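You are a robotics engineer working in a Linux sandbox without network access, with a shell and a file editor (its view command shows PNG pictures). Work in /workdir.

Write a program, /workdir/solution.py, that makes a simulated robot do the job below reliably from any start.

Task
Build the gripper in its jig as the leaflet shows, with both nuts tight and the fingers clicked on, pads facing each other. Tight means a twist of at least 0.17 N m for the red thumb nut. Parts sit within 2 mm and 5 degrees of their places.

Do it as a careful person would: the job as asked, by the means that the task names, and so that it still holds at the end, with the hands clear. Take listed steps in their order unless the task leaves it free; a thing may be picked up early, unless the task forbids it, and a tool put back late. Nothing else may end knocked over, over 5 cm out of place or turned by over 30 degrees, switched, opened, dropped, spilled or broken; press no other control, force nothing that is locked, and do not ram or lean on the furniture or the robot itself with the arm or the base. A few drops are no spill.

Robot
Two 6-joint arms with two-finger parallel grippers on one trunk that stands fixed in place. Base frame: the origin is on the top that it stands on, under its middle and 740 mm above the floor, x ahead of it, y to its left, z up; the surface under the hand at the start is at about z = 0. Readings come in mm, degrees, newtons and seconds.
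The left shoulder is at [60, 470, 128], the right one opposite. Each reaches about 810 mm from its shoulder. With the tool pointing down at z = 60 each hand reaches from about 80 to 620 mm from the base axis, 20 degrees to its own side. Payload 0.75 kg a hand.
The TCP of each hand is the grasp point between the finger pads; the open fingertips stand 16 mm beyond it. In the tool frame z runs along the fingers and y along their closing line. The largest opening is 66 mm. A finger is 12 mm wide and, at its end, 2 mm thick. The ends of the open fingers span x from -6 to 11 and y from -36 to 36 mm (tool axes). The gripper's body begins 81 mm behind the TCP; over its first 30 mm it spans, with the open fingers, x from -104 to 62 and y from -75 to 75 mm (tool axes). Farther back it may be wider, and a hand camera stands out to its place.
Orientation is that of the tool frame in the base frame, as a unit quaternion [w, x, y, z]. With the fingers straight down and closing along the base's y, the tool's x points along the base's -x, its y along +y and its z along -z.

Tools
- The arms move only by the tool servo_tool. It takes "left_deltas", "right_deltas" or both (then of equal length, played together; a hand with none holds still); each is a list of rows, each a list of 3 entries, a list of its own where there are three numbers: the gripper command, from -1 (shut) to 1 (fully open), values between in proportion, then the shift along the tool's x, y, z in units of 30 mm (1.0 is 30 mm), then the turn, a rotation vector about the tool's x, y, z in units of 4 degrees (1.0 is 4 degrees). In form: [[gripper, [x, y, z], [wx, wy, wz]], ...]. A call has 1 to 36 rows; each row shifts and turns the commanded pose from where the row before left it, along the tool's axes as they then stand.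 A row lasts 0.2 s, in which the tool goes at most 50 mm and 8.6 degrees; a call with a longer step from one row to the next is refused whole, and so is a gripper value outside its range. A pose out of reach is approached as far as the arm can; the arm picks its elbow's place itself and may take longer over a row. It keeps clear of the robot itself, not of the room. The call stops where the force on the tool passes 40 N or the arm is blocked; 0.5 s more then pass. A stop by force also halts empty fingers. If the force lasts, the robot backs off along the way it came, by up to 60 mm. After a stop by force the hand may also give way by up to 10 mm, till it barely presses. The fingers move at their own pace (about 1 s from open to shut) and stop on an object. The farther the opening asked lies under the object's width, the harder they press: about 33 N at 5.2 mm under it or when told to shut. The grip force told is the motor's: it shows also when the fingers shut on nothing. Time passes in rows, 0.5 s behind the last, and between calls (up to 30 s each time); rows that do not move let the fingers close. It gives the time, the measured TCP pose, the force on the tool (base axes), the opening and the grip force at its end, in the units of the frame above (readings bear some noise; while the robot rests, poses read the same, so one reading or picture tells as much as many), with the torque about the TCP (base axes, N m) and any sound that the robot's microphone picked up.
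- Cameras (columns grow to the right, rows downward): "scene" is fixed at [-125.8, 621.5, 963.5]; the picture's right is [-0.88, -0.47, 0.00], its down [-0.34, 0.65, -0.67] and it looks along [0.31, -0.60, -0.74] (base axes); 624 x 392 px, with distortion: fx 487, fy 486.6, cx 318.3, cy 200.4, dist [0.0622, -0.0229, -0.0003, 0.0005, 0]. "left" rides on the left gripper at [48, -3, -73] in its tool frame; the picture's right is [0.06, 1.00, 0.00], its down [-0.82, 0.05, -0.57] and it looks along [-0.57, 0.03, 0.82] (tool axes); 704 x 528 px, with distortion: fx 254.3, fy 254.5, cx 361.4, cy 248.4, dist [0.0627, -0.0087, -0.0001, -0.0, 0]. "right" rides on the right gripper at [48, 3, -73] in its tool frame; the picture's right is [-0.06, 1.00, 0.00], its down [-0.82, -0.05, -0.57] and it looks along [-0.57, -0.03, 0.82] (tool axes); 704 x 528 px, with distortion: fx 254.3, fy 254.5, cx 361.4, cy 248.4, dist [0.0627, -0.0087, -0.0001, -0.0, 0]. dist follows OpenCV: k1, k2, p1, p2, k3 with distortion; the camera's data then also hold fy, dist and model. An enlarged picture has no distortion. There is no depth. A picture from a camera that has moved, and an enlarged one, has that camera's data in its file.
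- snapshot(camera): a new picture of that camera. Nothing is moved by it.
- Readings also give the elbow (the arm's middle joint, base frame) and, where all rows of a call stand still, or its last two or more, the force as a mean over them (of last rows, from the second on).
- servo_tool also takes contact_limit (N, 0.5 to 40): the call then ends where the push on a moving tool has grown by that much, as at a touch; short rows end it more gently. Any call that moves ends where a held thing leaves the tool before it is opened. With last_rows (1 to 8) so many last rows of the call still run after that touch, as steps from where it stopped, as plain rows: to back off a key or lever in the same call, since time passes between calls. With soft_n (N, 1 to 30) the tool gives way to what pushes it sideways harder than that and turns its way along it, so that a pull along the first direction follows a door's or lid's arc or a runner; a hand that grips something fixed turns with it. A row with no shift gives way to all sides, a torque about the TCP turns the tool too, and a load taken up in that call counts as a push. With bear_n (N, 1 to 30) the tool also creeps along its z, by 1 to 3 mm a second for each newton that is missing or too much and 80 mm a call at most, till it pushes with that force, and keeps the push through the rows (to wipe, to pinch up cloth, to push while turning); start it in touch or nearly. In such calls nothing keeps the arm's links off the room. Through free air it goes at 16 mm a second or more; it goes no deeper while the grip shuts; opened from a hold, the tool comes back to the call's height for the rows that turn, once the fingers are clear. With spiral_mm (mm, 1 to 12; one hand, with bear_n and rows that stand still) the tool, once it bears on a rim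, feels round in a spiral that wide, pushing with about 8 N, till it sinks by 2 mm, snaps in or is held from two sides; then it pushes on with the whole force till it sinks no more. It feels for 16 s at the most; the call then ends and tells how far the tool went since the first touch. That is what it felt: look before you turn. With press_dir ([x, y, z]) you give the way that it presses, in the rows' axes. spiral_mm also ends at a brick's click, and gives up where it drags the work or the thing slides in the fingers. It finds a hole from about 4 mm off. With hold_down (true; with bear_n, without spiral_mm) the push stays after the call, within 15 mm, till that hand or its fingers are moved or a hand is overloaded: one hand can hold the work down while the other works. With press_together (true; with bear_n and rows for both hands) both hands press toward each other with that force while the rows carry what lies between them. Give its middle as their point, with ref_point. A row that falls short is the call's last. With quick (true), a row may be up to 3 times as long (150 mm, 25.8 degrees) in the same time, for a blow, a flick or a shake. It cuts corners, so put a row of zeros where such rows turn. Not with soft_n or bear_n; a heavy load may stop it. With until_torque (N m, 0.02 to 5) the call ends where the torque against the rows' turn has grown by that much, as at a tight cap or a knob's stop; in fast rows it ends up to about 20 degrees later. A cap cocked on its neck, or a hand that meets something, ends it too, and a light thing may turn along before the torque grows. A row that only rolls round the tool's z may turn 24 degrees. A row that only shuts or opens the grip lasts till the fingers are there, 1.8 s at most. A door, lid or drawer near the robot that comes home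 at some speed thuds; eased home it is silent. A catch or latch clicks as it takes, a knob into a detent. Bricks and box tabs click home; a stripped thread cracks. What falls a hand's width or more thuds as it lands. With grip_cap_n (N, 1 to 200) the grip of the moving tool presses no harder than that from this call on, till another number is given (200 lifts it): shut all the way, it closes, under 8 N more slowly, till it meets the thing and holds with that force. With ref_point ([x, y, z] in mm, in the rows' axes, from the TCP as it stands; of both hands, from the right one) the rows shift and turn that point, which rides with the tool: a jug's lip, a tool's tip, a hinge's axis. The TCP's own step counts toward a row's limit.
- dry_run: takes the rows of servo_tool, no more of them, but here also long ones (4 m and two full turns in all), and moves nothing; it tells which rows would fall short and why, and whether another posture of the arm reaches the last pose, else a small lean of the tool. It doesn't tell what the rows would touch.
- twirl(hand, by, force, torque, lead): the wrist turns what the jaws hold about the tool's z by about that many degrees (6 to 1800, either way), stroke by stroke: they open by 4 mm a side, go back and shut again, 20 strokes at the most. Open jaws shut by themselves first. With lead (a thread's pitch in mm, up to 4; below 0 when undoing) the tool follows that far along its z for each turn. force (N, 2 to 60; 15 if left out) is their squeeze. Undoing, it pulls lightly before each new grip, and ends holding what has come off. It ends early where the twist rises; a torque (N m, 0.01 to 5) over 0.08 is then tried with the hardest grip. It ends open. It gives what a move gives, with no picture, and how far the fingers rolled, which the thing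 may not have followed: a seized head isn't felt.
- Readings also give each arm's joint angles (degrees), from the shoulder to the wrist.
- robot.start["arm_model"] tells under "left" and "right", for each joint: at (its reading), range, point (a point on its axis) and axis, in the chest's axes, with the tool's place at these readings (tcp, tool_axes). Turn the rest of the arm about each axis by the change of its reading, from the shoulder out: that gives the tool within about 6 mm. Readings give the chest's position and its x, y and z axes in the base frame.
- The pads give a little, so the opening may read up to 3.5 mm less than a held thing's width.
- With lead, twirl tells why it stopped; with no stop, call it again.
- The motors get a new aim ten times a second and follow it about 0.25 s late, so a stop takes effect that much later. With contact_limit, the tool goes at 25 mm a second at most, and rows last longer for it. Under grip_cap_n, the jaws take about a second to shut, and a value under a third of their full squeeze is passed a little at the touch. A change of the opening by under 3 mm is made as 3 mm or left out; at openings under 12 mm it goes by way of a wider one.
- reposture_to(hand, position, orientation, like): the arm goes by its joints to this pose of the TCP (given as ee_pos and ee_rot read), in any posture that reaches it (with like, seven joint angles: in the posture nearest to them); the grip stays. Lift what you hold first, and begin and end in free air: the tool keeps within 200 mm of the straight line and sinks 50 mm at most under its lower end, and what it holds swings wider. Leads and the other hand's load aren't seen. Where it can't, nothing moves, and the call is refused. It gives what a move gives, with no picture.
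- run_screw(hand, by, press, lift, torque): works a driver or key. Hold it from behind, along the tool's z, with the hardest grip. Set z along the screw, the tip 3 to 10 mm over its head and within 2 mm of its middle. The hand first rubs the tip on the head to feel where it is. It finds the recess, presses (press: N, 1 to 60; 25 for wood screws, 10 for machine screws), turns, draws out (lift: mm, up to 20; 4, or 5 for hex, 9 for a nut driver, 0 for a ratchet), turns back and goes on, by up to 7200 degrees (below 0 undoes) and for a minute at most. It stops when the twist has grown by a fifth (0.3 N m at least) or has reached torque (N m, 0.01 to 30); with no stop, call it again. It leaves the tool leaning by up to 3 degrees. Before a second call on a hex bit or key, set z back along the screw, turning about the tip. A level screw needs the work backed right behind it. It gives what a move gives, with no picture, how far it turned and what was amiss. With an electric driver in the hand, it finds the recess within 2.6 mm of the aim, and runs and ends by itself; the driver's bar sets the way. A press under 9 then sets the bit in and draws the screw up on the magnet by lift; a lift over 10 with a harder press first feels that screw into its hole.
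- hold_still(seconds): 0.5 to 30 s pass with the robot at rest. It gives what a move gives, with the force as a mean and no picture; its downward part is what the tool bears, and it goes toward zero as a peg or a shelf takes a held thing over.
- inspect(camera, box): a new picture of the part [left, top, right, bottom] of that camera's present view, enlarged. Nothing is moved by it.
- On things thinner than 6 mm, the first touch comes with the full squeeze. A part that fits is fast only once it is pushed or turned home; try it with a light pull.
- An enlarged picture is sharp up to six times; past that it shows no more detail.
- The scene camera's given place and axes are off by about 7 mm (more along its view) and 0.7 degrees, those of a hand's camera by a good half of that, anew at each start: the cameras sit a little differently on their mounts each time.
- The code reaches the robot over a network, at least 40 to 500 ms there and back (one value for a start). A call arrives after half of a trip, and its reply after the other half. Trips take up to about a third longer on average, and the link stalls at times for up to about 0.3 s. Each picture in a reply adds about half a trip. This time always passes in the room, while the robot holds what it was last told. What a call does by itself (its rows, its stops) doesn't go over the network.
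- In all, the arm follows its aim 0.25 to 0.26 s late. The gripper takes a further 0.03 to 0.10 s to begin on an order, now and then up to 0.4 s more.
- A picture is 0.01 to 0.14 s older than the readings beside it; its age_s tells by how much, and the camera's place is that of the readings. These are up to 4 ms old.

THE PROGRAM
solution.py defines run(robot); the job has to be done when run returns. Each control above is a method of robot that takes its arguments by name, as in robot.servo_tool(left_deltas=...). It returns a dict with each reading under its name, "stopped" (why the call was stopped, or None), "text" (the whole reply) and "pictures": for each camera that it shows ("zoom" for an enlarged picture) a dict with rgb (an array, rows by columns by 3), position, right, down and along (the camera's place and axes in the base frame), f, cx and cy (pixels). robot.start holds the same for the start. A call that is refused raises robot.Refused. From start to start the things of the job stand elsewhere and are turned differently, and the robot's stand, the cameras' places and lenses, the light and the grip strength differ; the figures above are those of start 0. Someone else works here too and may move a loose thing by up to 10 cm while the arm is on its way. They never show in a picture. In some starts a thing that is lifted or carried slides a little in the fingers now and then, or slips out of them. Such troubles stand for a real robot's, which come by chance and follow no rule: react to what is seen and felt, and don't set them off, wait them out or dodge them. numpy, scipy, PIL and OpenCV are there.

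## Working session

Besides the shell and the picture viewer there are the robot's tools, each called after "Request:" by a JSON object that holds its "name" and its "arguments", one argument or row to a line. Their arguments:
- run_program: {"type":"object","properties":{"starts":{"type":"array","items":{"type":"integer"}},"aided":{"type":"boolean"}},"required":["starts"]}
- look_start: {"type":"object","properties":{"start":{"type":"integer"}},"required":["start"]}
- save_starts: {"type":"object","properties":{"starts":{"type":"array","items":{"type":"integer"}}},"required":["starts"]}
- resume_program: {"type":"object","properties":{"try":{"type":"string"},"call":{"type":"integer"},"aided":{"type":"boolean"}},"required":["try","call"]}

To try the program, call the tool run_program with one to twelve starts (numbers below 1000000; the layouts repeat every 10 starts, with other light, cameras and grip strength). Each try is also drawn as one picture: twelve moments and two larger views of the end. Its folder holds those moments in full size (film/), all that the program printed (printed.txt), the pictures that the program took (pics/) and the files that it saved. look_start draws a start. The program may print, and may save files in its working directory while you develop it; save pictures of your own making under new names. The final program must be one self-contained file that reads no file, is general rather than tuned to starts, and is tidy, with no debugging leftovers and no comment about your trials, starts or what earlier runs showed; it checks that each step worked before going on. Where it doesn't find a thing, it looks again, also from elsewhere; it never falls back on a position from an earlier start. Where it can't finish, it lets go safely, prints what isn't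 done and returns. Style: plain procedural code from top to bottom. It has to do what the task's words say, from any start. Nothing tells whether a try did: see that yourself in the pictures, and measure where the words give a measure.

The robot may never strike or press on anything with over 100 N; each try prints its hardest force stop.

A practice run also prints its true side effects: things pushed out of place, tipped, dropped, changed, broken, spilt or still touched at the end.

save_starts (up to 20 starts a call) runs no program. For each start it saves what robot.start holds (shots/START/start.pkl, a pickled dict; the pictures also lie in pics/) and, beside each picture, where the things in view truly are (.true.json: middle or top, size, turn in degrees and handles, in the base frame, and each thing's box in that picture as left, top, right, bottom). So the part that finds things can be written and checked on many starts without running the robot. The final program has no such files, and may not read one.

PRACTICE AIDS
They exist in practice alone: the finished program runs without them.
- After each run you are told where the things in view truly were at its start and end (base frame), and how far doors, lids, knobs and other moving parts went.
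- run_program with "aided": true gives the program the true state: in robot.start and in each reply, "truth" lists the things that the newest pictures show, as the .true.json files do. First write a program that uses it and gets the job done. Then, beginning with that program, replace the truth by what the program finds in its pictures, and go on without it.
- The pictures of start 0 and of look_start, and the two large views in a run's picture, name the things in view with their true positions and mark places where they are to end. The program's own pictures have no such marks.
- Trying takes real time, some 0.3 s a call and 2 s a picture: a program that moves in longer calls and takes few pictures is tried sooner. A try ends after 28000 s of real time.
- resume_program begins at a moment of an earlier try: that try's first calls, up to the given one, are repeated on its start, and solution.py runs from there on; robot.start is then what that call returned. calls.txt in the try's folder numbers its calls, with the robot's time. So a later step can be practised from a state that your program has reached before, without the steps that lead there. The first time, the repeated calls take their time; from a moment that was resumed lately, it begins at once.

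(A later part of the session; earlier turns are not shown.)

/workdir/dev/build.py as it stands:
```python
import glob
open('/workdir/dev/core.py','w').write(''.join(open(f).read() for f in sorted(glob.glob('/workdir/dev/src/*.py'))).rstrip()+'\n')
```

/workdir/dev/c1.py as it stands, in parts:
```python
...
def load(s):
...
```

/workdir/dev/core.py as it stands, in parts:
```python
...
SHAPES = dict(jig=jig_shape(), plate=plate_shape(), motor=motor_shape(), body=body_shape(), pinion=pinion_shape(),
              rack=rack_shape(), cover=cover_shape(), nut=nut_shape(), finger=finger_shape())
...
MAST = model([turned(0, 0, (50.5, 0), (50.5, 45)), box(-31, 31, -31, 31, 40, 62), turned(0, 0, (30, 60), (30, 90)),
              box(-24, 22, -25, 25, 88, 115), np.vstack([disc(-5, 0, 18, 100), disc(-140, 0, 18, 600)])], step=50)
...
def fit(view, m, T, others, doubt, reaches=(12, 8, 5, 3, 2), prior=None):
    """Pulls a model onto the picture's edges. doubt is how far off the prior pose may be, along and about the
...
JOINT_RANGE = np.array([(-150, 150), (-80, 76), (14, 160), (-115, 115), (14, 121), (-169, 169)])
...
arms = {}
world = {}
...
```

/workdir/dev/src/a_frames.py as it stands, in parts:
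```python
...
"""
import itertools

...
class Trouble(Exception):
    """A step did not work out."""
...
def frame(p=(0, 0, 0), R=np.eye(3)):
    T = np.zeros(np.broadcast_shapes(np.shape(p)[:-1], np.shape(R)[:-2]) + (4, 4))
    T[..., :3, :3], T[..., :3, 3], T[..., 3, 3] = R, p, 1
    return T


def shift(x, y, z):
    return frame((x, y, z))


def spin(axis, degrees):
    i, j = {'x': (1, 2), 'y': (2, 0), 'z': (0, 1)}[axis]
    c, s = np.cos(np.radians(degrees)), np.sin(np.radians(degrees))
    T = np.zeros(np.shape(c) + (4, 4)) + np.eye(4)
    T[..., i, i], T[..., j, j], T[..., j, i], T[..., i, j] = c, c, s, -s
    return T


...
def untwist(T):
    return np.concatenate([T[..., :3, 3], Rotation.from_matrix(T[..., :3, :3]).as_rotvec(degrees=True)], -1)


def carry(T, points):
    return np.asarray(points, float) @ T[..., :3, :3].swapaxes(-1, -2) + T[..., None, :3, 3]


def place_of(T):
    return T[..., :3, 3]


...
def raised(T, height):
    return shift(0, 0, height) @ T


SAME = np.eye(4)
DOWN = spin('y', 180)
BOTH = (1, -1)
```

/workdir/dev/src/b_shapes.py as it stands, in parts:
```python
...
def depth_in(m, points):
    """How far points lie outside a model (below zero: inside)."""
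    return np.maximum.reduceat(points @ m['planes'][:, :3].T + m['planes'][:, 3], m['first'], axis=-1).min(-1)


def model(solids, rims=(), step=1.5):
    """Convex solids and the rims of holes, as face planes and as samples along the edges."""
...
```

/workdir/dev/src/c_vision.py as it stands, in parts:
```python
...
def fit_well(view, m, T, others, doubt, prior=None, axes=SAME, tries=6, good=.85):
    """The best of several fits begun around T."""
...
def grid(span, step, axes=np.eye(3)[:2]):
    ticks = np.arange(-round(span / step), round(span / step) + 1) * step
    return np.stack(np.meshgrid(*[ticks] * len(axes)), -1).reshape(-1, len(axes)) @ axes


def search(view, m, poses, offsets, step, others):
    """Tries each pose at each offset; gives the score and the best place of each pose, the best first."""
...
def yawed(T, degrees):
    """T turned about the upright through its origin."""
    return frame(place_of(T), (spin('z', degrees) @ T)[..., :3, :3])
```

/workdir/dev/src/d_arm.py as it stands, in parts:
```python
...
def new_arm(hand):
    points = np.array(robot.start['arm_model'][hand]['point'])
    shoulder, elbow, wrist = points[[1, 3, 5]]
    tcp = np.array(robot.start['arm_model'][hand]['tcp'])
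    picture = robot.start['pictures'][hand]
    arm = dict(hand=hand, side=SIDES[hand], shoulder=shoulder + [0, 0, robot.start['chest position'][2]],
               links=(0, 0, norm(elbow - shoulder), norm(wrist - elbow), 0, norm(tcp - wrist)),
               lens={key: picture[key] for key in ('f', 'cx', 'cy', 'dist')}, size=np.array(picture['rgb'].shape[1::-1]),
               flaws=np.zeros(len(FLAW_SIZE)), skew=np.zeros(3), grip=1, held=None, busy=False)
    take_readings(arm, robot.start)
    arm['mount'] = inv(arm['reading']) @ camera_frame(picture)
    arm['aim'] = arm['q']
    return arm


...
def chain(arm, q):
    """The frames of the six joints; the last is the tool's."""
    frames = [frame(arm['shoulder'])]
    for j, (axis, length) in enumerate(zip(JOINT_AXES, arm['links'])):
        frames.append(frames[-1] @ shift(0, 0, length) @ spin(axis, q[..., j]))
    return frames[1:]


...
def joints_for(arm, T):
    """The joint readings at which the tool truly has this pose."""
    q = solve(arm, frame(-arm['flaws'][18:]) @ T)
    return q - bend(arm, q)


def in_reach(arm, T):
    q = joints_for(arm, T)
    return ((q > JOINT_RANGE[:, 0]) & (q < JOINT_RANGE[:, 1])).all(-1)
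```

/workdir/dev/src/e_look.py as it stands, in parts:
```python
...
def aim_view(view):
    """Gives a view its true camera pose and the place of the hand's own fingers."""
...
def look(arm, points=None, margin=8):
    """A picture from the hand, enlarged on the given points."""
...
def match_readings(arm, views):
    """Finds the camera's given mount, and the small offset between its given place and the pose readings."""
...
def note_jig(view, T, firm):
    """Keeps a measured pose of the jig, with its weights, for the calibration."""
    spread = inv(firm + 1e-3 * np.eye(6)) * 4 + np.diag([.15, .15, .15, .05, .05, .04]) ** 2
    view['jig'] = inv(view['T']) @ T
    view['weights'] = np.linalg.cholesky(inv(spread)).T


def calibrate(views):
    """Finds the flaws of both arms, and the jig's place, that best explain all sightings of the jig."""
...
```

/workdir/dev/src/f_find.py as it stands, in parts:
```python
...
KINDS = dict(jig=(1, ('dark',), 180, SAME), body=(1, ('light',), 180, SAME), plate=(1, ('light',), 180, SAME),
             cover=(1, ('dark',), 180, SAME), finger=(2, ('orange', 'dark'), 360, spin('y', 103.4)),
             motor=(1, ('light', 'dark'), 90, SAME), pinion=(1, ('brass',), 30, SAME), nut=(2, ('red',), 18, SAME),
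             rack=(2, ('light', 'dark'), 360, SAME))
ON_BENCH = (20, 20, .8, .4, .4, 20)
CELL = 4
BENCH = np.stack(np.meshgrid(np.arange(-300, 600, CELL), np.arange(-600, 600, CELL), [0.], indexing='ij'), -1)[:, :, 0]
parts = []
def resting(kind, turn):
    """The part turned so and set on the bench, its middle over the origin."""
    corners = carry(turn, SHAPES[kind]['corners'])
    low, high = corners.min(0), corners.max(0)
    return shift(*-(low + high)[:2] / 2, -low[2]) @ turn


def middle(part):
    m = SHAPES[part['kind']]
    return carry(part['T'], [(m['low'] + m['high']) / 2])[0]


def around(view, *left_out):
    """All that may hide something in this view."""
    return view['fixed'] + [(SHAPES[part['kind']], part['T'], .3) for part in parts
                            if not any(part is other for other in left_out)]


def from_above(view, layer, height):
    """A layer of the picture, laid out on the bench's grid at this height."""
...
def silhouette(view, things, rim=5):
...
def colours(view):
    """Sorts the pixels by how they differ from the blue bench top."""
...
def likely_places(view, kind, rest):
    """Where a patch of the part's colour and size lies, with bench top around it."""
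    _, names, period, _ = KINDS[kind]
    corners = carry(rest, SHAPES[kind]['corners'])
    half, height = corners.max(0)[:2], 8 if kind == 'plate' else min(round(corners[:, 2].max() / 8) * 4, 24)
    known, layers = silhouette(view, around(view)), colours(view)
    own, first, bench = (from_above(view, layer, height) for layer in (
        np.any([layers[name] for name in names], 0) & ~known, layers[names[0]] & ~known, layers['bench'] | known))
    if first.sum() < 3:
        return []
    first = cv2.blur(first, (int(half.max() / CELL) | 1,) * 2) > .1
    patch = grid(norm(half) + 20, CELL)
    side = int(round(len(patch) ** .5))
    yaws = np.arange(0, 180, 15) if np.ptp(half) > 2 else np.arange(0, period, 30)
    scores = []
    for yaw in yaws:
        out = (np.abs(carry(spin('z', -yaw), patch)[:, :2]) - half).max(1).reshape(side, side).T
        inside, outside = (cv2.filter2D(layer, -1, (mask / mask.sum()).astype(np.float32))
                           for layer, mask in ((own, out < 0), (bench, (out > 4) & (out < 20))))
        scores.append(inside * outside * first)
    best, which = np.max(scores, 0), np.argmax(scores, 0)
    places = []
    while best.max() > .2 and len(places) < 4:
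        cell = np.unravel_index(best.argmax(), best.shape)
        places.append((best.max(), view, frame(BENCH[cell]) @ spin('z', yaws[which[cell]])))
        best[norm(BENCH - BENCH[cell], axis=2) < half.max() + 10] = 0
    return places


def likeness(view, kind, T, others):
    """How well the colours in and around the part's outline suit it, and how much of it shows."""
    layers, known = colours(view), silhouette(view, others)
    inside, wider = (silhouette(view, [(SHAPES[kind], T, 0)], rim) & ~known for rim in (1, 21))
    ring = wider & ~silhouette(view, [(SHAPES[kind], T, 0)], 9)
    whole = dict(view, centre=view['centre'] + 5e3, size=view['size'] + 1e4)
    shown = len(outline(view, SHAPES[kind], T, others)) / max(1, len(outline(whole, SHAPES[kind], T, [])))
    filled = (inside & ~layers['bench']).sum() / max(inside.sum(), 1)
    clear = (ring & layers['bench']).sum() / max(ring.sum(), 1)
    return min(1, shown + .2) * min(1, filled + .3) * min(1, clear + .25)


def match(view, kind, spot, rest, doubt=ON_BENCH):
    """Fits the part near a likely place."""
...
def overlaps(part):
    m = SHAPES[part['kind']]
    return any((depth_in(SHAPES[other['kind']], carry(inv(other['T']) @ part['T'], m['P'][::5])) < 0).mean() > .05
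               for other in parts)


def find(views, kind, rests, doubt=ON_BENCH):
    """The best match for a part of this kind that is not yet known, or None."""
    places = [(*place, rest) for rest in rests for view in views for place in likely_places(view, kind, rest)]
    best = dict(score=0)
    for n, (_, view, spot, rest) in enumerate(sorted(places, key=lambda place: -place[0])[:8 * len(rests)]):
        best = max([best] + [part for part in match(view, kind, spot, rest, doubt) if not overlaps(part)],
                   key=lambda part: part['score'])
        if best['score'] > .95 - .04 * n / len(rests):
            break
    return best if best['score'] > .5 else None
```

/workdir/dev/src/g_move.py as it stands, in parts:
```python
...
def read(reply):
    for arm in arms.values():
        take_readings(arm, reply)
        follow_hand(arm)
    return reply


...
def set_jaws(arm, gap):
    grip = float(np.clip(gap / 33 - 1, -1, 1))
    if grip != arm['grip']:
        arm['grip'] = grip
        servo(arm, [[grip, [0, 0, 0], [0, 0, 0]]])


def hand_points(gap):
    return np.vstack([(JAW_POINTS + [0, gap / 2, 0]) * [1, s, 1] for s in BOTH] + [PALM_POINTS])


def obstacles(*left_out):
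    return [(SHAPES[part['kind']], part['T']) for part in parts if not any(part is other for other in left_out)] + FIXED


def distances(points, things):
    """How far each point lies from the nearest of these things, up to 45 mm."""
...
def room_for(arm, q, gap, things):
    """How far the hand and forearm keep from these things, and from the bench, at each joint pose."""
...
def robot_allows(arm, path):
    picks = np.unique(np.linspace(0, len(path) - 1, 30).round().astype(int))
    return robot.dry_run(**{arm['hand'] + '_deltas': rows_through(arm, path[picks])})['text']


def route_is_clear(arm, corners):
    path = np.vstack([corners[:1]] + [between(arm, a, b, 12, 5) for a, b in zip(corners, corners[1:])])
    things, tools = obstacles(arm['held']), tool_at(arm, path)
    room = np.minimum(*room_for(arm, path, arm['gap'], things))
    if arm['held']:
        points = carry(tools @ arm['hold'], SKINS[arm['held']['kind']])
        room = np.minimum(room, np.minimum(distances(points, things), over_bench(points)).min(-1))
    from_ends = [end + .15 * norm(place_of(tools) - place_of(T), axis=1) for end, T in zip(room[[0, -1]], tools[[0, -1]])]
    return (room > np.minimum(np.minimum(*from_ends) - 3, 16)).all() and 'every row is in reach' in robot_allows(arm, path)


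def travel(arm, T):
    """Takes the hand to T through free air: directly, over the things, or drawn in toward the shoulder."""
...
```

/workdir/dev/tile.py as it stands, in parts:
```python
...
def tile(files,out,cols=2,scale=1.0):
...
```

```bash
cd /workdir/dev; python - <<'EOF'
p='/workdir/dev/src/f_find.py'; s=open(p).read()
i=s.index('def find(views')
s=s[:i]+'''def find(views, kind, rests, doubt=ON_BENCH):
    """Matches for a part of this kind that is not yet known, the best first."""
    places = [(*place, rest) for rest in rests for view in views for place in likely_places(view, kind, rest)]
    found = []
    for n, (_, view, spot, rest) in enumerate(sorted(places, key=lambda place: -place[0])[:8 + 2 * len(rests)]):
        found += [part for part in match(view, kind, spot, rest, doubt) if part['score'] > .3 and not overlaps(part)]
        if any(part['score'] > .88 - .04 * n for part in found):
            break
    return sorted(found, key=lambda part: -part['score'])


def map_bench(views):
    """Finds the bench top, and how high the large unknown things on it (the leaflet) can be."""
    seen = np.any([from_above(view, colours(view)['bench'] & ~silhouette(view, view['fixed']), 0) > .9 for view in views], 0)
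    _, labels, stats, _ = cv2.connectedComponentsWithStats(seen.astype(np.uint8))
    world['bare'] = labels == 1 + stats[1:, cv2.CC_STAT_AREA].argmax()
    top = cv2.fillConvexPoly(np.zeros(seen.shape, np.uint8), cv2.convexHull(cv2.findNonZero(world['bare'].astype(np.uint8))), 1) > 0
    covered = top & ~seen & (distances(BENCH + [0, 0, 3], obstacles()) > 12)
    covered = cv2.morphologyEx(covered.astype(np.uint8), cv2.MORPH_OPEN, cv2.getStructuringElement(cv2.MORPH_ELLIPSE, (23, 23))) > 0
    world['off bench'] = covered | ~top
    covered = cv2.dilate(covered.astype(np.uint8), np.ones((5, 5))) > 0
    world['heights'] = np.minimum(2 * CELL * cv2.distanceTransform((covered | ~top).astype(np.uint8), cv2.DIST_L2, 5), 280) * covered


def off_bench(view):
    """The pixels that look past the free bench top."""
    rows, columns = np.indices(view['size'][::-1])
    rays = np.dstack([(np.dstack([columns, rows]) - view['centre']) / view['f'], np.ones(rows.shape)]) @ view['T'][:3, :3].T
    ground = place_of(view['T']) + rays * view['T'][2, 3] / np.maximum(-rays[..., 2:], 1e-3)
    cells = ((ground - BENCH[0, 0])[..., 1::-1] / CELL).astype(np.float32)
    return cv2.remap(world['off bench'].astype(np.uint8), cells, None, cv2.INTER_NEAREST, borderValue=1) > 0
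'''
s=s.replace("""    known, layers = silhouette(view, around(view)), colours(view)
""","""    if 'off bench' not in view['above']:
        view['above']['off bench'] = off_bench(view)
    known, layers = silhouette(view, around(view)) | view['above']['off bench'], colours(view)
""")
s=s.replace("known = colours(view), silhouette(view, others)","known = colours(view), silhouette(view, others) | view['above'].get('off bench', False)")
open(p,'w').write(s)
EOF
cat > src/h_plan.py <<'EOF'


# ---------------------------------------------------------------- choosing grips

TIP = 16.5
HOVER = 60
# Where each kind can be gripped: the closing line's turn from the part's y, the width there, the middles of the
# gripped faces, how far beyond them the fingertips may end, and a handicap.
HOLDS = dict(
    plate=[(0, 48, [(x, 0, 6) for x in (0, -18, 18, -34, 34)], (-1, 1.5, 4), 0),
           (90, 5.8, [(-53, 0, 50), (53, 0, 50)], (6,), 8)],
    motor=[(0, 35, [(0, 0, 24), (-9, 0, 24), (9, 0, 24)], (3, 12), 0)],
    body=[(0, 48, [(x, 0, 34) for x in (0, -18, 18, -36, 36)], (2, 14), 0)],
    pinion=[(0, 13.4, [(0, 0, 15)], (2, 4), 0)],
    rack=[(0, 6.9, [(20, 1.55, 16)], (1, 3.5), 0), (90, 14, [(20, 1.55, 16)], (1, 3.5), 1)],
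    cover=[(0, 48, [(x, 0, 4) for x in (0, -18, 18, -36, 36)], (-1, .8, 2.6), 0)],
    nut=[(0, 22, [(0, 0, 10)], (3, 7), 0)],
    finger=[(0, 32.5, [(0, 7.25, 8)], (2, 6), 0), (0, 18, [(-1, 0, 24)], (3, 8), 0), (90, 18, [(0, 16, 8)], (2, 6), 2)])
# How far above its place a part first meets what takes it.
ENTRY = dict(plate=5.6, motor=4, body=59.5, pinion=17, rack=10.5, cover=21.5, nut=7.5, finger=11.5)


def weight_middle(kind):
    solids = SHAPES[kind]['solids']
    return np.average([solid.mean(0) for solid in solids], 0, [ConvexHull(solid).volume for solid in solids])


def same_turns(kind):
    return spin('z', np.arange(0, 360, max(KINDS[kind][2], 30)))


@functools.cache
def rests_of(kind):
    """The ways a part can lie on the bench, the usual one first."""
    corners, centre, rests = SHAPES[kind]['corners'], weight_middle(kind), [KINDS[kind][3]]
    for plane in np.unique(ConvexHull(corners).equations.round(3), axis=0):
        turn = frame(R=Rotation.align_vectors([0, 0, -1], plane[:3])[0].as_matrix())
        feet = carry(turn, corners - centre)
        height = -feet[:, 2].min()
        feet = feet[feet[:, 2] < .4 - height, :2]
        steady = -ConvexHull(feet, qhull_options='QJ').equations[:, 2].max() > .04 * height
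        turns = spin('z', np.arange(0, 360, KINDS[kind][2] if KINDS[kind][2] > 30 else 3))
        if steady and height < 35 and all(((rest @ turns)[:, 2, :3] @ turn[2, :3]).max() < .98 for rest in rests):
            long = np.linalg.eigh(np.cov(carry(turn, SKINS[kind])[:, :2].T))[1][:, 1]
            rests.append(spin('z', -np.degrees(np.arctan2(long[1], long[0]))) @ turn)
    return [resting(kind, turn) for turn in rests]


@functools.cache
def grips_of(kind):
    """All grips on a part: the tool's pose in the part's frame, the width gripped and the grip's handicap."""
    m, centre, grips = SHAPES[kind], weight_middle(kind), []
    pad = np.stack(np.meshgrid([-4, -2, 0, 2, 4], [1], TIP - np.arange(.5, 20)), -1).reshape(-1, 3)
    for turn, width, middles, depths, handicap in HOLDS[kind]:
        pads = np.array([pad * [1, s * (width / 2 - min(1.2, width / 8)), 1] for s in BOTH])
        for spot, depth, tilt, flip in itertools.product(middles, depths, np.arange(0, 360, 12), (0, 180)):
            tool = frame(spot) @ spin('z', turn) @ spin('y', tilt) @ spin('z', flip) @ shift(0, 0, depth - TIP)
            touch = (depth_in(m, carry(tool, pads)) < 0).sum(1).min()
            if touch >= 8 and (depth_in(m, carry(tool, hand_points(opening(width)))) - PADDING).min() > 2:
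                lever = norm((centre - spot)[:2]) * norm(m['high'] - m['low']) / 2500
                grips.append(dict(tool=tool, width=width, cost=handicap + 40 / touch + lever))
    return grips


def opening(width):
    return min(max(width + 9, 15), 66)


def strain(arm, tools, hover):
    """How awkward these tool poses are for the arm; endless where they are out of reach."""
    lean = np.degrees(np.arccos(-tools[..., 2, 2].clip(-1, 1)))
    cost = np.full(lean.shape, np.inf)
    fair = (lean < 63) & (np.abs(tools[..., 2, 1]) < .3)
    q = np.array([joints_for(arm, raised(tools[fair], height)) for height in (0, hover)])
    spare = np.minimum(q - JOINT_RANGE[:, 0], JOINT_RANGE[:, 1] - q).min(0)
    cost[fair] = np.where(spare.min(-1) > 2, (lean[fair] / 30) ** 2 + 15 / spare.min(-1).clip(1), np.inf)
    return cost


def crowding(arm, part, pose, grip, hover):
    """How tight it is for the hand to come down to a part at this pose; endless where it doesn't fit."""
    q = joints_for(arm, raised(pose @ grip['tool'], np.linspace(0, hover, 6)[:, None].T.ravel()))
    things, bench = (room.min() for room in room_for(arm, q, opening(grip['width']), obstacles(part)))
    return 8 / things if things > 1.2 and bench > 1.2 else np.inf


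def free_spots(part):
    """Roomy places on the bench to set a part down, among them one that both arms reach."""
    room = CELL * cv2.distanceTransform(world['bare'].astype(np.uint8), cv2.DIST_L2, 5)
    for other in parts:
        if other is not part:
            room = np.minimum(room, CELL * cv2.distanceTransform((~footprint(other, 0)).astype(np.uint8), cv2.DIST_L2, 5))
    reach = np.array([norm(BENCH[..., :2] - arm['shoulder'][:2], axis=-1) for arm in arms.values()])
    room[(reach.min(0) < 250) | (reach.min(0) > 530) | (room < norm(np.ptp(SHAPES[part['kind']]['corners'], 0)) / 2 + 8)] = 0
    spots = []
    for wanted in [reach.max(0) < 560] + [True] * 6:
        cell = np.unravel_index((room * wanted).argmax(), room.shape)
        if (room * wanted)[cell] > 0:
            spots.append(BENCH[cell])
            room[norm(BENCH - BENCH[cell], axis=2) < 90] = 0
    return np.reshape(spots, (-1, 3))


def footprint(part, rim):
    mask = np.zeros(BENCH.shape[:2], np.uint8)
    cells = (carry(part['T'], SHAPES[part['kind']]['corners']) - BENCH[0, 0])[:, 1::-1] / CELL
    cv2.fillConvexPoly(mask, cv2.convexHull(cells.round().astype(np.int32)), 1)
    return cv2.dilate(mask, np.ones((2 * rim + 1,) * 2)) > 0


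def stops_for(part, rests):
    turned_rests = spin('z', np.arange(0, 360, 30))[:, None] @ np.array(rests)
    return (frame(free_spots(part))[:, None, None] @ turned_rests).reshape(-1, 4, 4)


def plan(part, place):
    """The first leg of the easiest way to bring a part to its place, by way of the bench where one grip won't do.
    Gives the arm, the grip, the part's pose as that grip counts it, where to put it, and whether that is its place."""
    kind, turns = part['kind'], same_turns(part['kind'])
    grips, n = grips_of(kind), len(turns)
    options = list(itertools.product(arms.values(), grips))
    handicaps = np.array([3 + grip['cost'] + 2 * grip.get(arm['hand'], 0) for arm, grip in options])
    rests = [resting(kind, SAME), resting(kind, frame(R=part['T'][:3, :3]))]
    for extra in ([], rests_of(kind)):
        stops = stops_for(part, (rests[:1] if part['T'][2, 2] > .99 else rests) + extra)
        poses = np.concatenate([part['T'] @ turns, place @ turns, stops])
        hovers = np.r_[[HOVER] * n, [ENTRY[kind] + 20] * n, [HOVER] * len(stops)]
        tools = poses[:, None] @ np.array([grip['tool'] for grip in grips])
        cost = np.hstack([np.vstack([strain(arm, tools[a:b], hovers[a] - 15) for a, b in ((0, n), (n, 2 * n), (2 * n, None))])
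                          for arm in arms.values()])
        tips = (tools[..., None, 2, :] @ [(5, 0, TIP, 1), (-5, 0, TIP, 1)].__class__(np.array([(5, 0, TIP, 1), (-5, 0, TIP, 1)]).T))[..., 0, :]
        cost[np.tile(tips.min(-1) < 1.2, 2)] = np.inf
        checks = np.zeros(cost.shape, int)
        while legs := cheapest_legs(cost, handicaps, n):
            ends = [(i, g) for a, g, b in legs for i in (a, b)]
            level = min(checks[end] for end in ends)
            if level == 2:
                a, g, b = legs[0]
                return *options[g], poses[a], poses[b], len(legs) == 1
            for i, g in ends:
                if checks[i, g] == level:
                    checks[i, g] += 1
                    arm, grip = options[g]
                    cost[i, g] += (crowding, self_crowding)[level](arm, part, poses[i], grip, hovers[i])
    raise Trouble(f'no way to bring the {kind} to its place')


def self_crowding(arm, part, pose, grip, hover):
    """Endless where the robot won't take its hand so near to itself."""
    q = joints_for(arm, raised(pose @ grip['tool'], np.linspace(hover, 0, 4)))
    if room_for(arm, q, 66, FIXED)[0].min() > 30:
        return 0
    return np.inf if 'row' in robot_allows(arm, q).replace('every row', '') else 0


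def cheapest_legs(cost, handicaps, n):
    """The cheapest chain of (from, grip, to) from one of the first n poses to one of the next n."""
    reached, history, best = np.where(np.arange(len(cost)) < n, 0, np.inf), [], (np.inf, 0, 0)
    for count in range(4):
        taken = reached[:, None] + cost
        put = taken.min(0) + handicaps + cost
        history.append((taken.argmin(0), put.argmin(1)))
        reached = put.min(1)
        best = min(best, (reached[n:2 * n].min(), count + 1, n + reached[n:2 * n].argmin()), key=lambda b: b[0])
        reached[:2 * n] = np.inf
        if reached.min() + handicaps.min() >= best[0]:
            break
    legs, end = [], best[2]
    for starts, grips in history[:best[1]][::-1]:
        legs.insert(0, (starts[grips[end]], grips[end], end))
        end = legs[0][0]
    return legs
EOF
python - <<'EOF'
p='/workdir/dev/src/h_plan.py'; s=open(p).read()
s=s.replace("""        tips = (tools[..., None, 2, :] @ [(5, 0, TIP, 1), (-5, 0, TIP, 1)].__class__(np.array([(5, 0, TIP, 1), (-5, 0, TIP, 1)]).T))[..., 0, :]
        cost[np.tile(tips.min(-1) < 1.2, 2)] = np.inf
""","""        cost[np.tile(carry(tools, LOW_POINTS)[..., 2].min(-1) < 1.2, 2)] = np.inf
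""").replace("np.linspace(0, hover, 6)[:, None].T.ravel()","np.linspace(0, hover, 6)").replace("HOVER = 60\n","HOVER = 60\nLOW_POINTS = [(5, 0, TIP), (-5, 0, TIP), (68, 0, -66), (-110, 0, -82)]\n")
open(p,'w').write(s)
p='/workdir/dev/src/a_frames.py'; s=open(p).read()
s=s.replace("import itertools","import functools\nimport itertools").replace("    return shift(0, 0, height) @ T","    return frame(np.multiply.outer(height, (0, 0, 1))) @ T")
open(p,'w').write(s)
EOF
cat > src/i_survey.py <<'EOF'


# ---------------------------------------------------------------- surveying

def facing(arm, point, yaw=0):
    """The tool pointing down, turned by yaw from where its camera is on the shoulder's side."""
    x, y = np.subtract(point[:2], arm['shoulder'][:2])
    return spin('z', np.degrees(np.arctan2(y, x)) + yaw) @ DOWN


def viewpoint(arm, point, height, yaw=0, pitch=0, sway=0):
    """The tool pose at this height from which the camera sees the point clear of the fingers."""
    turn = facing(arm, point, yaw) @ spin('y', pitch) @ spin('x', sway)
    ray, eye = turn[:3, :3] @ (-.2, 0, 1), turn[:3, :3] @ place_of(arm['mount'])
    return frame(point - eye + ray * (height + eye[2] - point[2]) / ray[2]) @ turn


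def try_travel(arm, T):
    if not in_reach(arm, T) or min(room_for(arm, joints_for(arm, T), 66, obstacles(arm['held']))) < 10:
        return False
    try:
        travel(arm, T)
    except Trouble:
        return False
    return True


def go_over(point, height):
    """Brings the nearer hand's camera over a point."""
    for arm in sorted(arms.values(), key=lambda arm: norm(arm['shoulder'] - point)):
        for up, pitch, yaw in itertools.product((0, 60), (0, 20), (0, 45, -45, 90, -90)):
            if not arm['held'] and try_travel(arm, viewpoint(arm, point, height + up, yaw, pitch)):
                return arm
    raise Trouble('no place to look from')


def sweep(places):
    """Wide pictures of the bench from over these places."""
    for arm in arms.values():
        for x, y in places:
            if try_travel(arm, shift(x, y * arm['side'], 240) @ spin('z', -90 * arm['side']) @ DOWN):
                set_jaws(arm, 4)
                yield look(arm)


def sight_jig(view, doubt, good):
    """Measures the jig in a picture for the calibration."""
    m, T = SHAPES['jig'], world['jig']
    view.pop('jig', None)
    if doubt[0] > 3:
        starts = search(view, m, yawed(T, np.arange(-8, 9, 4)), grid(3 * doubt[0], 2.5), 2.5, view['fixed'])
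        T = fit(view, m, starts[0][1], view['fixed'], doubt, (24, 16, 12, 8))[0] if starts else T
    T, quality, firm = fit_well(view, m, T, view['fixed'], doubt, tries=3)
    if quality > good:
        note_jig(view, T, firm)


def recalibrate(views, doubt, good):
    for view in views:
        sight_jig(view, doubt, good)
    calibrate(views)
    parts[0]['T'] = world['jig']


def centre_on_mast(views):
    """Shifts the calibrated frame so that the robot's mast stands at its origin."""
    foot = model(MAST['solids'][:1], step=3)
    fits = [fit(view, foot, SAME, view['fixed'][:2], (6, 6, .1, .1, .1, .1)) for view in views]
    offsets = [place_of(T)[:2] for T, quality, _ in fits if quality > .5]
    if offsets:
        back = np.r_[-np.median(offsets, 0), 0]
        for arm in arms.values():
            arm['flaws'][18:] += back
        world['jig'] = parts[0]['T'] = frame(back) @ world['jig']
        for view in views:
            aim_view(view)


def find_jig(views):
    found = find(views, 'jig', [SAME], (20, 20, 10, 4, 4, 20))
    return found[0] if found and found[0]['score'] > .55 else None


def calibrate_on_jig(views):
    """Calibrates both arms, roughly on the wide pictures and then on close ones from all sides."""
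    world['jig'] = shift(*parts[0]['T'][:2, 3], 0) @ spin('z', untwist(parts[0]['T'])[5])
    recalibrate(views, (15, 15, 10, 4, 4, 4), .65)
    recalibrate(views, (3, 3, 3, 1, 1, 1), .65)
    map_bench(views)
    centre, close = place_of(world['jig']) + [0, 0, 8], []
    for arm in reversed(arms.values()):
        for height, yaw, pitch, sway in ((130, 0, 0, 0), (120, 0, 28, 0), (130, 75, 0, 0), (130, 75, 0, 22), (130, 150, -15, 0),
                                         (130, 0, -20, 0), (130, -75, 0, 0), (130, -75, 0, -22), (130, -150, -15, 0)):
            if try_travel(arm, viewpoint(arm, centre, height, yaw, pitch, sway)):
                set_jaws(arm, 66)
                close.append(look(arm, carry(world['jig'], SHAPES['jig']['corners']), 16))
        match_readings(arm, [view for view in views + close if view['hand'] == arm['hand']])
    for view in close:
        sight_jig(aim_view(view), (6, 6, 6, 3, 3, 3), .7)
    calibrate(views + close)
    for _ in range(2):
        recalibrate(views + close, (1.5, 1.5, 1.5, .5, .5, .5), .7)
    if any(sum('jig' in view and view['hand'] == hand for view in views + close) < 3 for hand in arms):
        raise Trouble('the jig could not be measured')
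    centre_on_mast(views + close)


def confirm(part):
    """Takes a closer look at a doubtful match; gives the better match, or None."""
    arm = go_over(middle(part), 110)
    set_jaws(arm, 66)
    view = look(arm, carry(part['T'], SHAPES[part['kind']]['corners']), 30)
    rest = resting(part['kind'], frame(R=part['T'][:3, :3]))
    found = match(view, part['kind'], frame((*middle(part)[:2], 0)), rest)
    return max((part for part in found if part['score'] > .6 and not overlaps(part)), key=lambda part: part['score'], default=None)


def seek(kind, views, rests):
    """Finds one more part of this kind, in these pictures or else in new ones from all over the bench."""
    refuted = []
    for batch in itertools.chain([views], ([view] for view in sweep(SECOND_SWEEP + FIRST_SWEEP))):
        for part in find(batch, kind, rests)[:4]:
            if all(norm(middle(part) - place) > 15 for place in refuted):
                refuted.append(middle(part))
                part = part if part['score'] > .75 else confirm(part)
                if part:
                    parts.append(part)
                    return part
    raise Trouble(f'a {kind} is nowhere to be seen')


FIRST_SWEEP = [(120, 340), (120, 200), (120, 60)]
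SECOND_SWEEP = [(250, 340), (250, 170), (220, 20), (20, 200)]


def survey():
    """Calibrates the arms and finds the jig, the free bench top and all the parts."""
    world.update({'heights': np.zeros(BENCH.shape[:2]), 'off bench': np.zeros(BENCH.shape[:2], bool)})
    views = list(sweep(FIRST_SWEEP))
    jig = find_jig(views) or find_jig(views := views + list(sweep(SECOND_SWEEP)))
    if not jig:
        raise Trouble('the jig is nowhere to be seen')
    parts.append(dict(jig, fitted=True))
    calibrate_on_jig(views)
    map_bench(views)
    for kind, (count, *_) in list(KINDS.items())[1:]:
        for _ in range(count):
            seek(kind, views, rests_of(kind)[:1])
    for part in parts[1:]:
        world['bare'] |= footprint(part, 4) & ~world['off bench']
EOF
python build.py; cat > c5.py <<'EOF'
from c1 import *
for k in list(KINDS)[1:]:
    t=time.time(); g=grips_of(k); r=rests_of(k); print(k,len(g),'%.1f'%(time.time()-t),min(x['cost'] for x in g),[x[2,:3].round(2).tolist() for x in r])
ims=[]
for s in map(int,sys.argv[1:]):
    V=load(s); A,W=pickle.load(open(f'cal{s}.pkl','rb')); arms.update(A); world.update(W); t0=time.time()
    V=[aim_view(v) for v in V]; parts[:]=[dict(kind='jig',T=W['jig'])]
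    foot = model(MAST['solids'][:1], step=3)
    print(s,[(place_of(T)[:2].round(1).tolist(),round(float(q),2)) for T,q,_ in [fit(view, foot, SAME, view['fixed'][:2], (6, 6, .1, .1, .1, .1)) for view in V[:12]]])
    V=[v for v in V if v['tag']=='survey']; map_bench(V)
    ims.append(np.dstack([world['bare']*200,world['off bench']*90,world['heights']*.9]).astype(np.uint8)[::-1,::-1])
tile(ims,'/workdir/v/a.png',3,1.2)
EOF
export OPENBLAS_NUM_THREADS=1; python c5.py 0 4 9 2 5 8
```

```text
body 478 0.8 0.4 [[0.0, 0.0, 1.0], [0.0, 1.0, 0.0], [-0.0, 0.0, -1.0]]
plate 800 1.5 0.4000000000000001 [[0.0, 0.0, 1.0], [0.0, 1.0, 0.0], [0.0, 0.94, -0.34]]
cover 820 1.2 0.5263157894736842 [[0.0, 0.0, 1.0], [0.0, 1.0, 0.0], [-0.0, 0.0, -1.0]]
finger 266 0.3 0.5028142089882593 [[-0.97, 0.0, -0.23], [1.0, 0.0, 0.02], [0.0, 1.0, 0.0], [0.0, 0.0, 1.0], [0.0, -0.95, -0.33]]
motor 360 0.6 0.4 [[0.0, 0.0, 1.0], [1.0, 0.0, 0.0]]
pinion 10 0.4 1.4814814814814814 [[0.0, 0.0, 1.0], [1.0, 0.0, 0.0], [0.85, 0.0, -0.53], [-0.0, 0.0, -1.0]]
nut 120 0.2 1.0256410256410255 [[0.0, 0.0, 1.0], [0.99, 0.16, 0.0], [0.79, 0.13, 0.59], [-0.0, 0.0, -1.0]]
rack 140 0.6 0.7759596779668096 [[0.0, 0.0, 1.0], [0.48, 0.0, -0.88], [0.0, 0.99, -0.15], [0.0, -1.0, 0.0], [-1.0, 0.0, 0.0]]
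0 [([1.1, 1.0], 0.52), ([0.7, 1.4], 0.59), ([0.5, 0.5], 0.66), ([0.0, 0.0], 0.0), ([1.4, 1.2], 0.68), ([0.0, 0.0], 0.0), ([0.0, 0.0], 0.0), ([0.0, 0.0], 0.0), ([0.0, 0.0], 0.0), ([0.0, 0.0], 0.0), ([0.0, 0.0], 0.0), ([0.0, 0.0], 0.0)]
4 [([-2.1, 0.3], 0.73), ([-2.7, 0.4], 0.64), ([-3.4, -2.7], 0.77), ([0.0, 0.0], 0.0), ([-2.0, 0.3], 0.71), ([-2.5, -2.0], 0.69), ([0.0, 0.0], 0.0), ([0.0, 0.0], 0.0), ([0.0, 0.0], 0.0), ([0.0, 0.0], 0.0), ([0.0, 0.0], 0.0), ([0.0, 0.0], 0.0)]
9 [([-0.3, -2.5], 0.53), ([-0.4, -2.3], 0.6), ([-0.2, -2.2], 0.62), ([0.0, 0.0], 0.0), ([0.0, 0.0], 0.0), ([-0.1, -2.0], 0.65), ([0.0, 0.0], 0.0), ([0.0, 0.0], 0.0), ([0.0, 0.0], 0.0), ([0.0, 0.0], 0.0), ([0.0, 0.0], 0.0), ([0.0, 0.0], 0.0)]
2 [([-0.8, -5.4], 0.57), ([-0.9, -2.7], 0.6), ([-1.6, 0.5], 0.52), ([-0.7, 0.7], 0.47), ([-1.9, 2.1], 0.57), ([0.2, 1.4], 0.66), ([1.7, -0.3], 0.71), ([0.6, 1.2], 0.55), ([1.2, 1.3], 0.73), ([0.4, 1.9], 0.61), ([0.5, 1.4], 0.49), ([0.3, 2.2], 0.7)]
5 [([2.0, -6.5], 0.53), ([-1.9, 0.8], 0.52), ([-1.1, -0.5], 0.41), ([-1.0, 0.6], 0.3), ([-1.2, 1.0], 0.28), ([-1.5, 0.8], 0.29), ([-0.7, 1.0], 0.48), ([-1.2, 0.0], 0.55), ([-0.7, -0.2], 0.5), ([-1.0, -1.3], 0.32), ([-1.1, -1.1], 0.31), ([-1.9, -0.4], 0.43)]
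8 [([1.9, 1.2], 0.72), ([-0.9, -7.5], 0.67), ([0.9, -1.4], 0.65), ([0.0, -1.7], 0.54), ([0.4, -1.2], 0.59), ([0.2, -1.4], 0.62), ([0.7, 1.2], 0.44), ([-0.6, 4.1], 0.58), ([1.2, -1.1], 0.62), ([0.3, -1.0], 0.53), ([0.4, -1.2], 0.57), ([0.5, -1.0], 0.62)]
```

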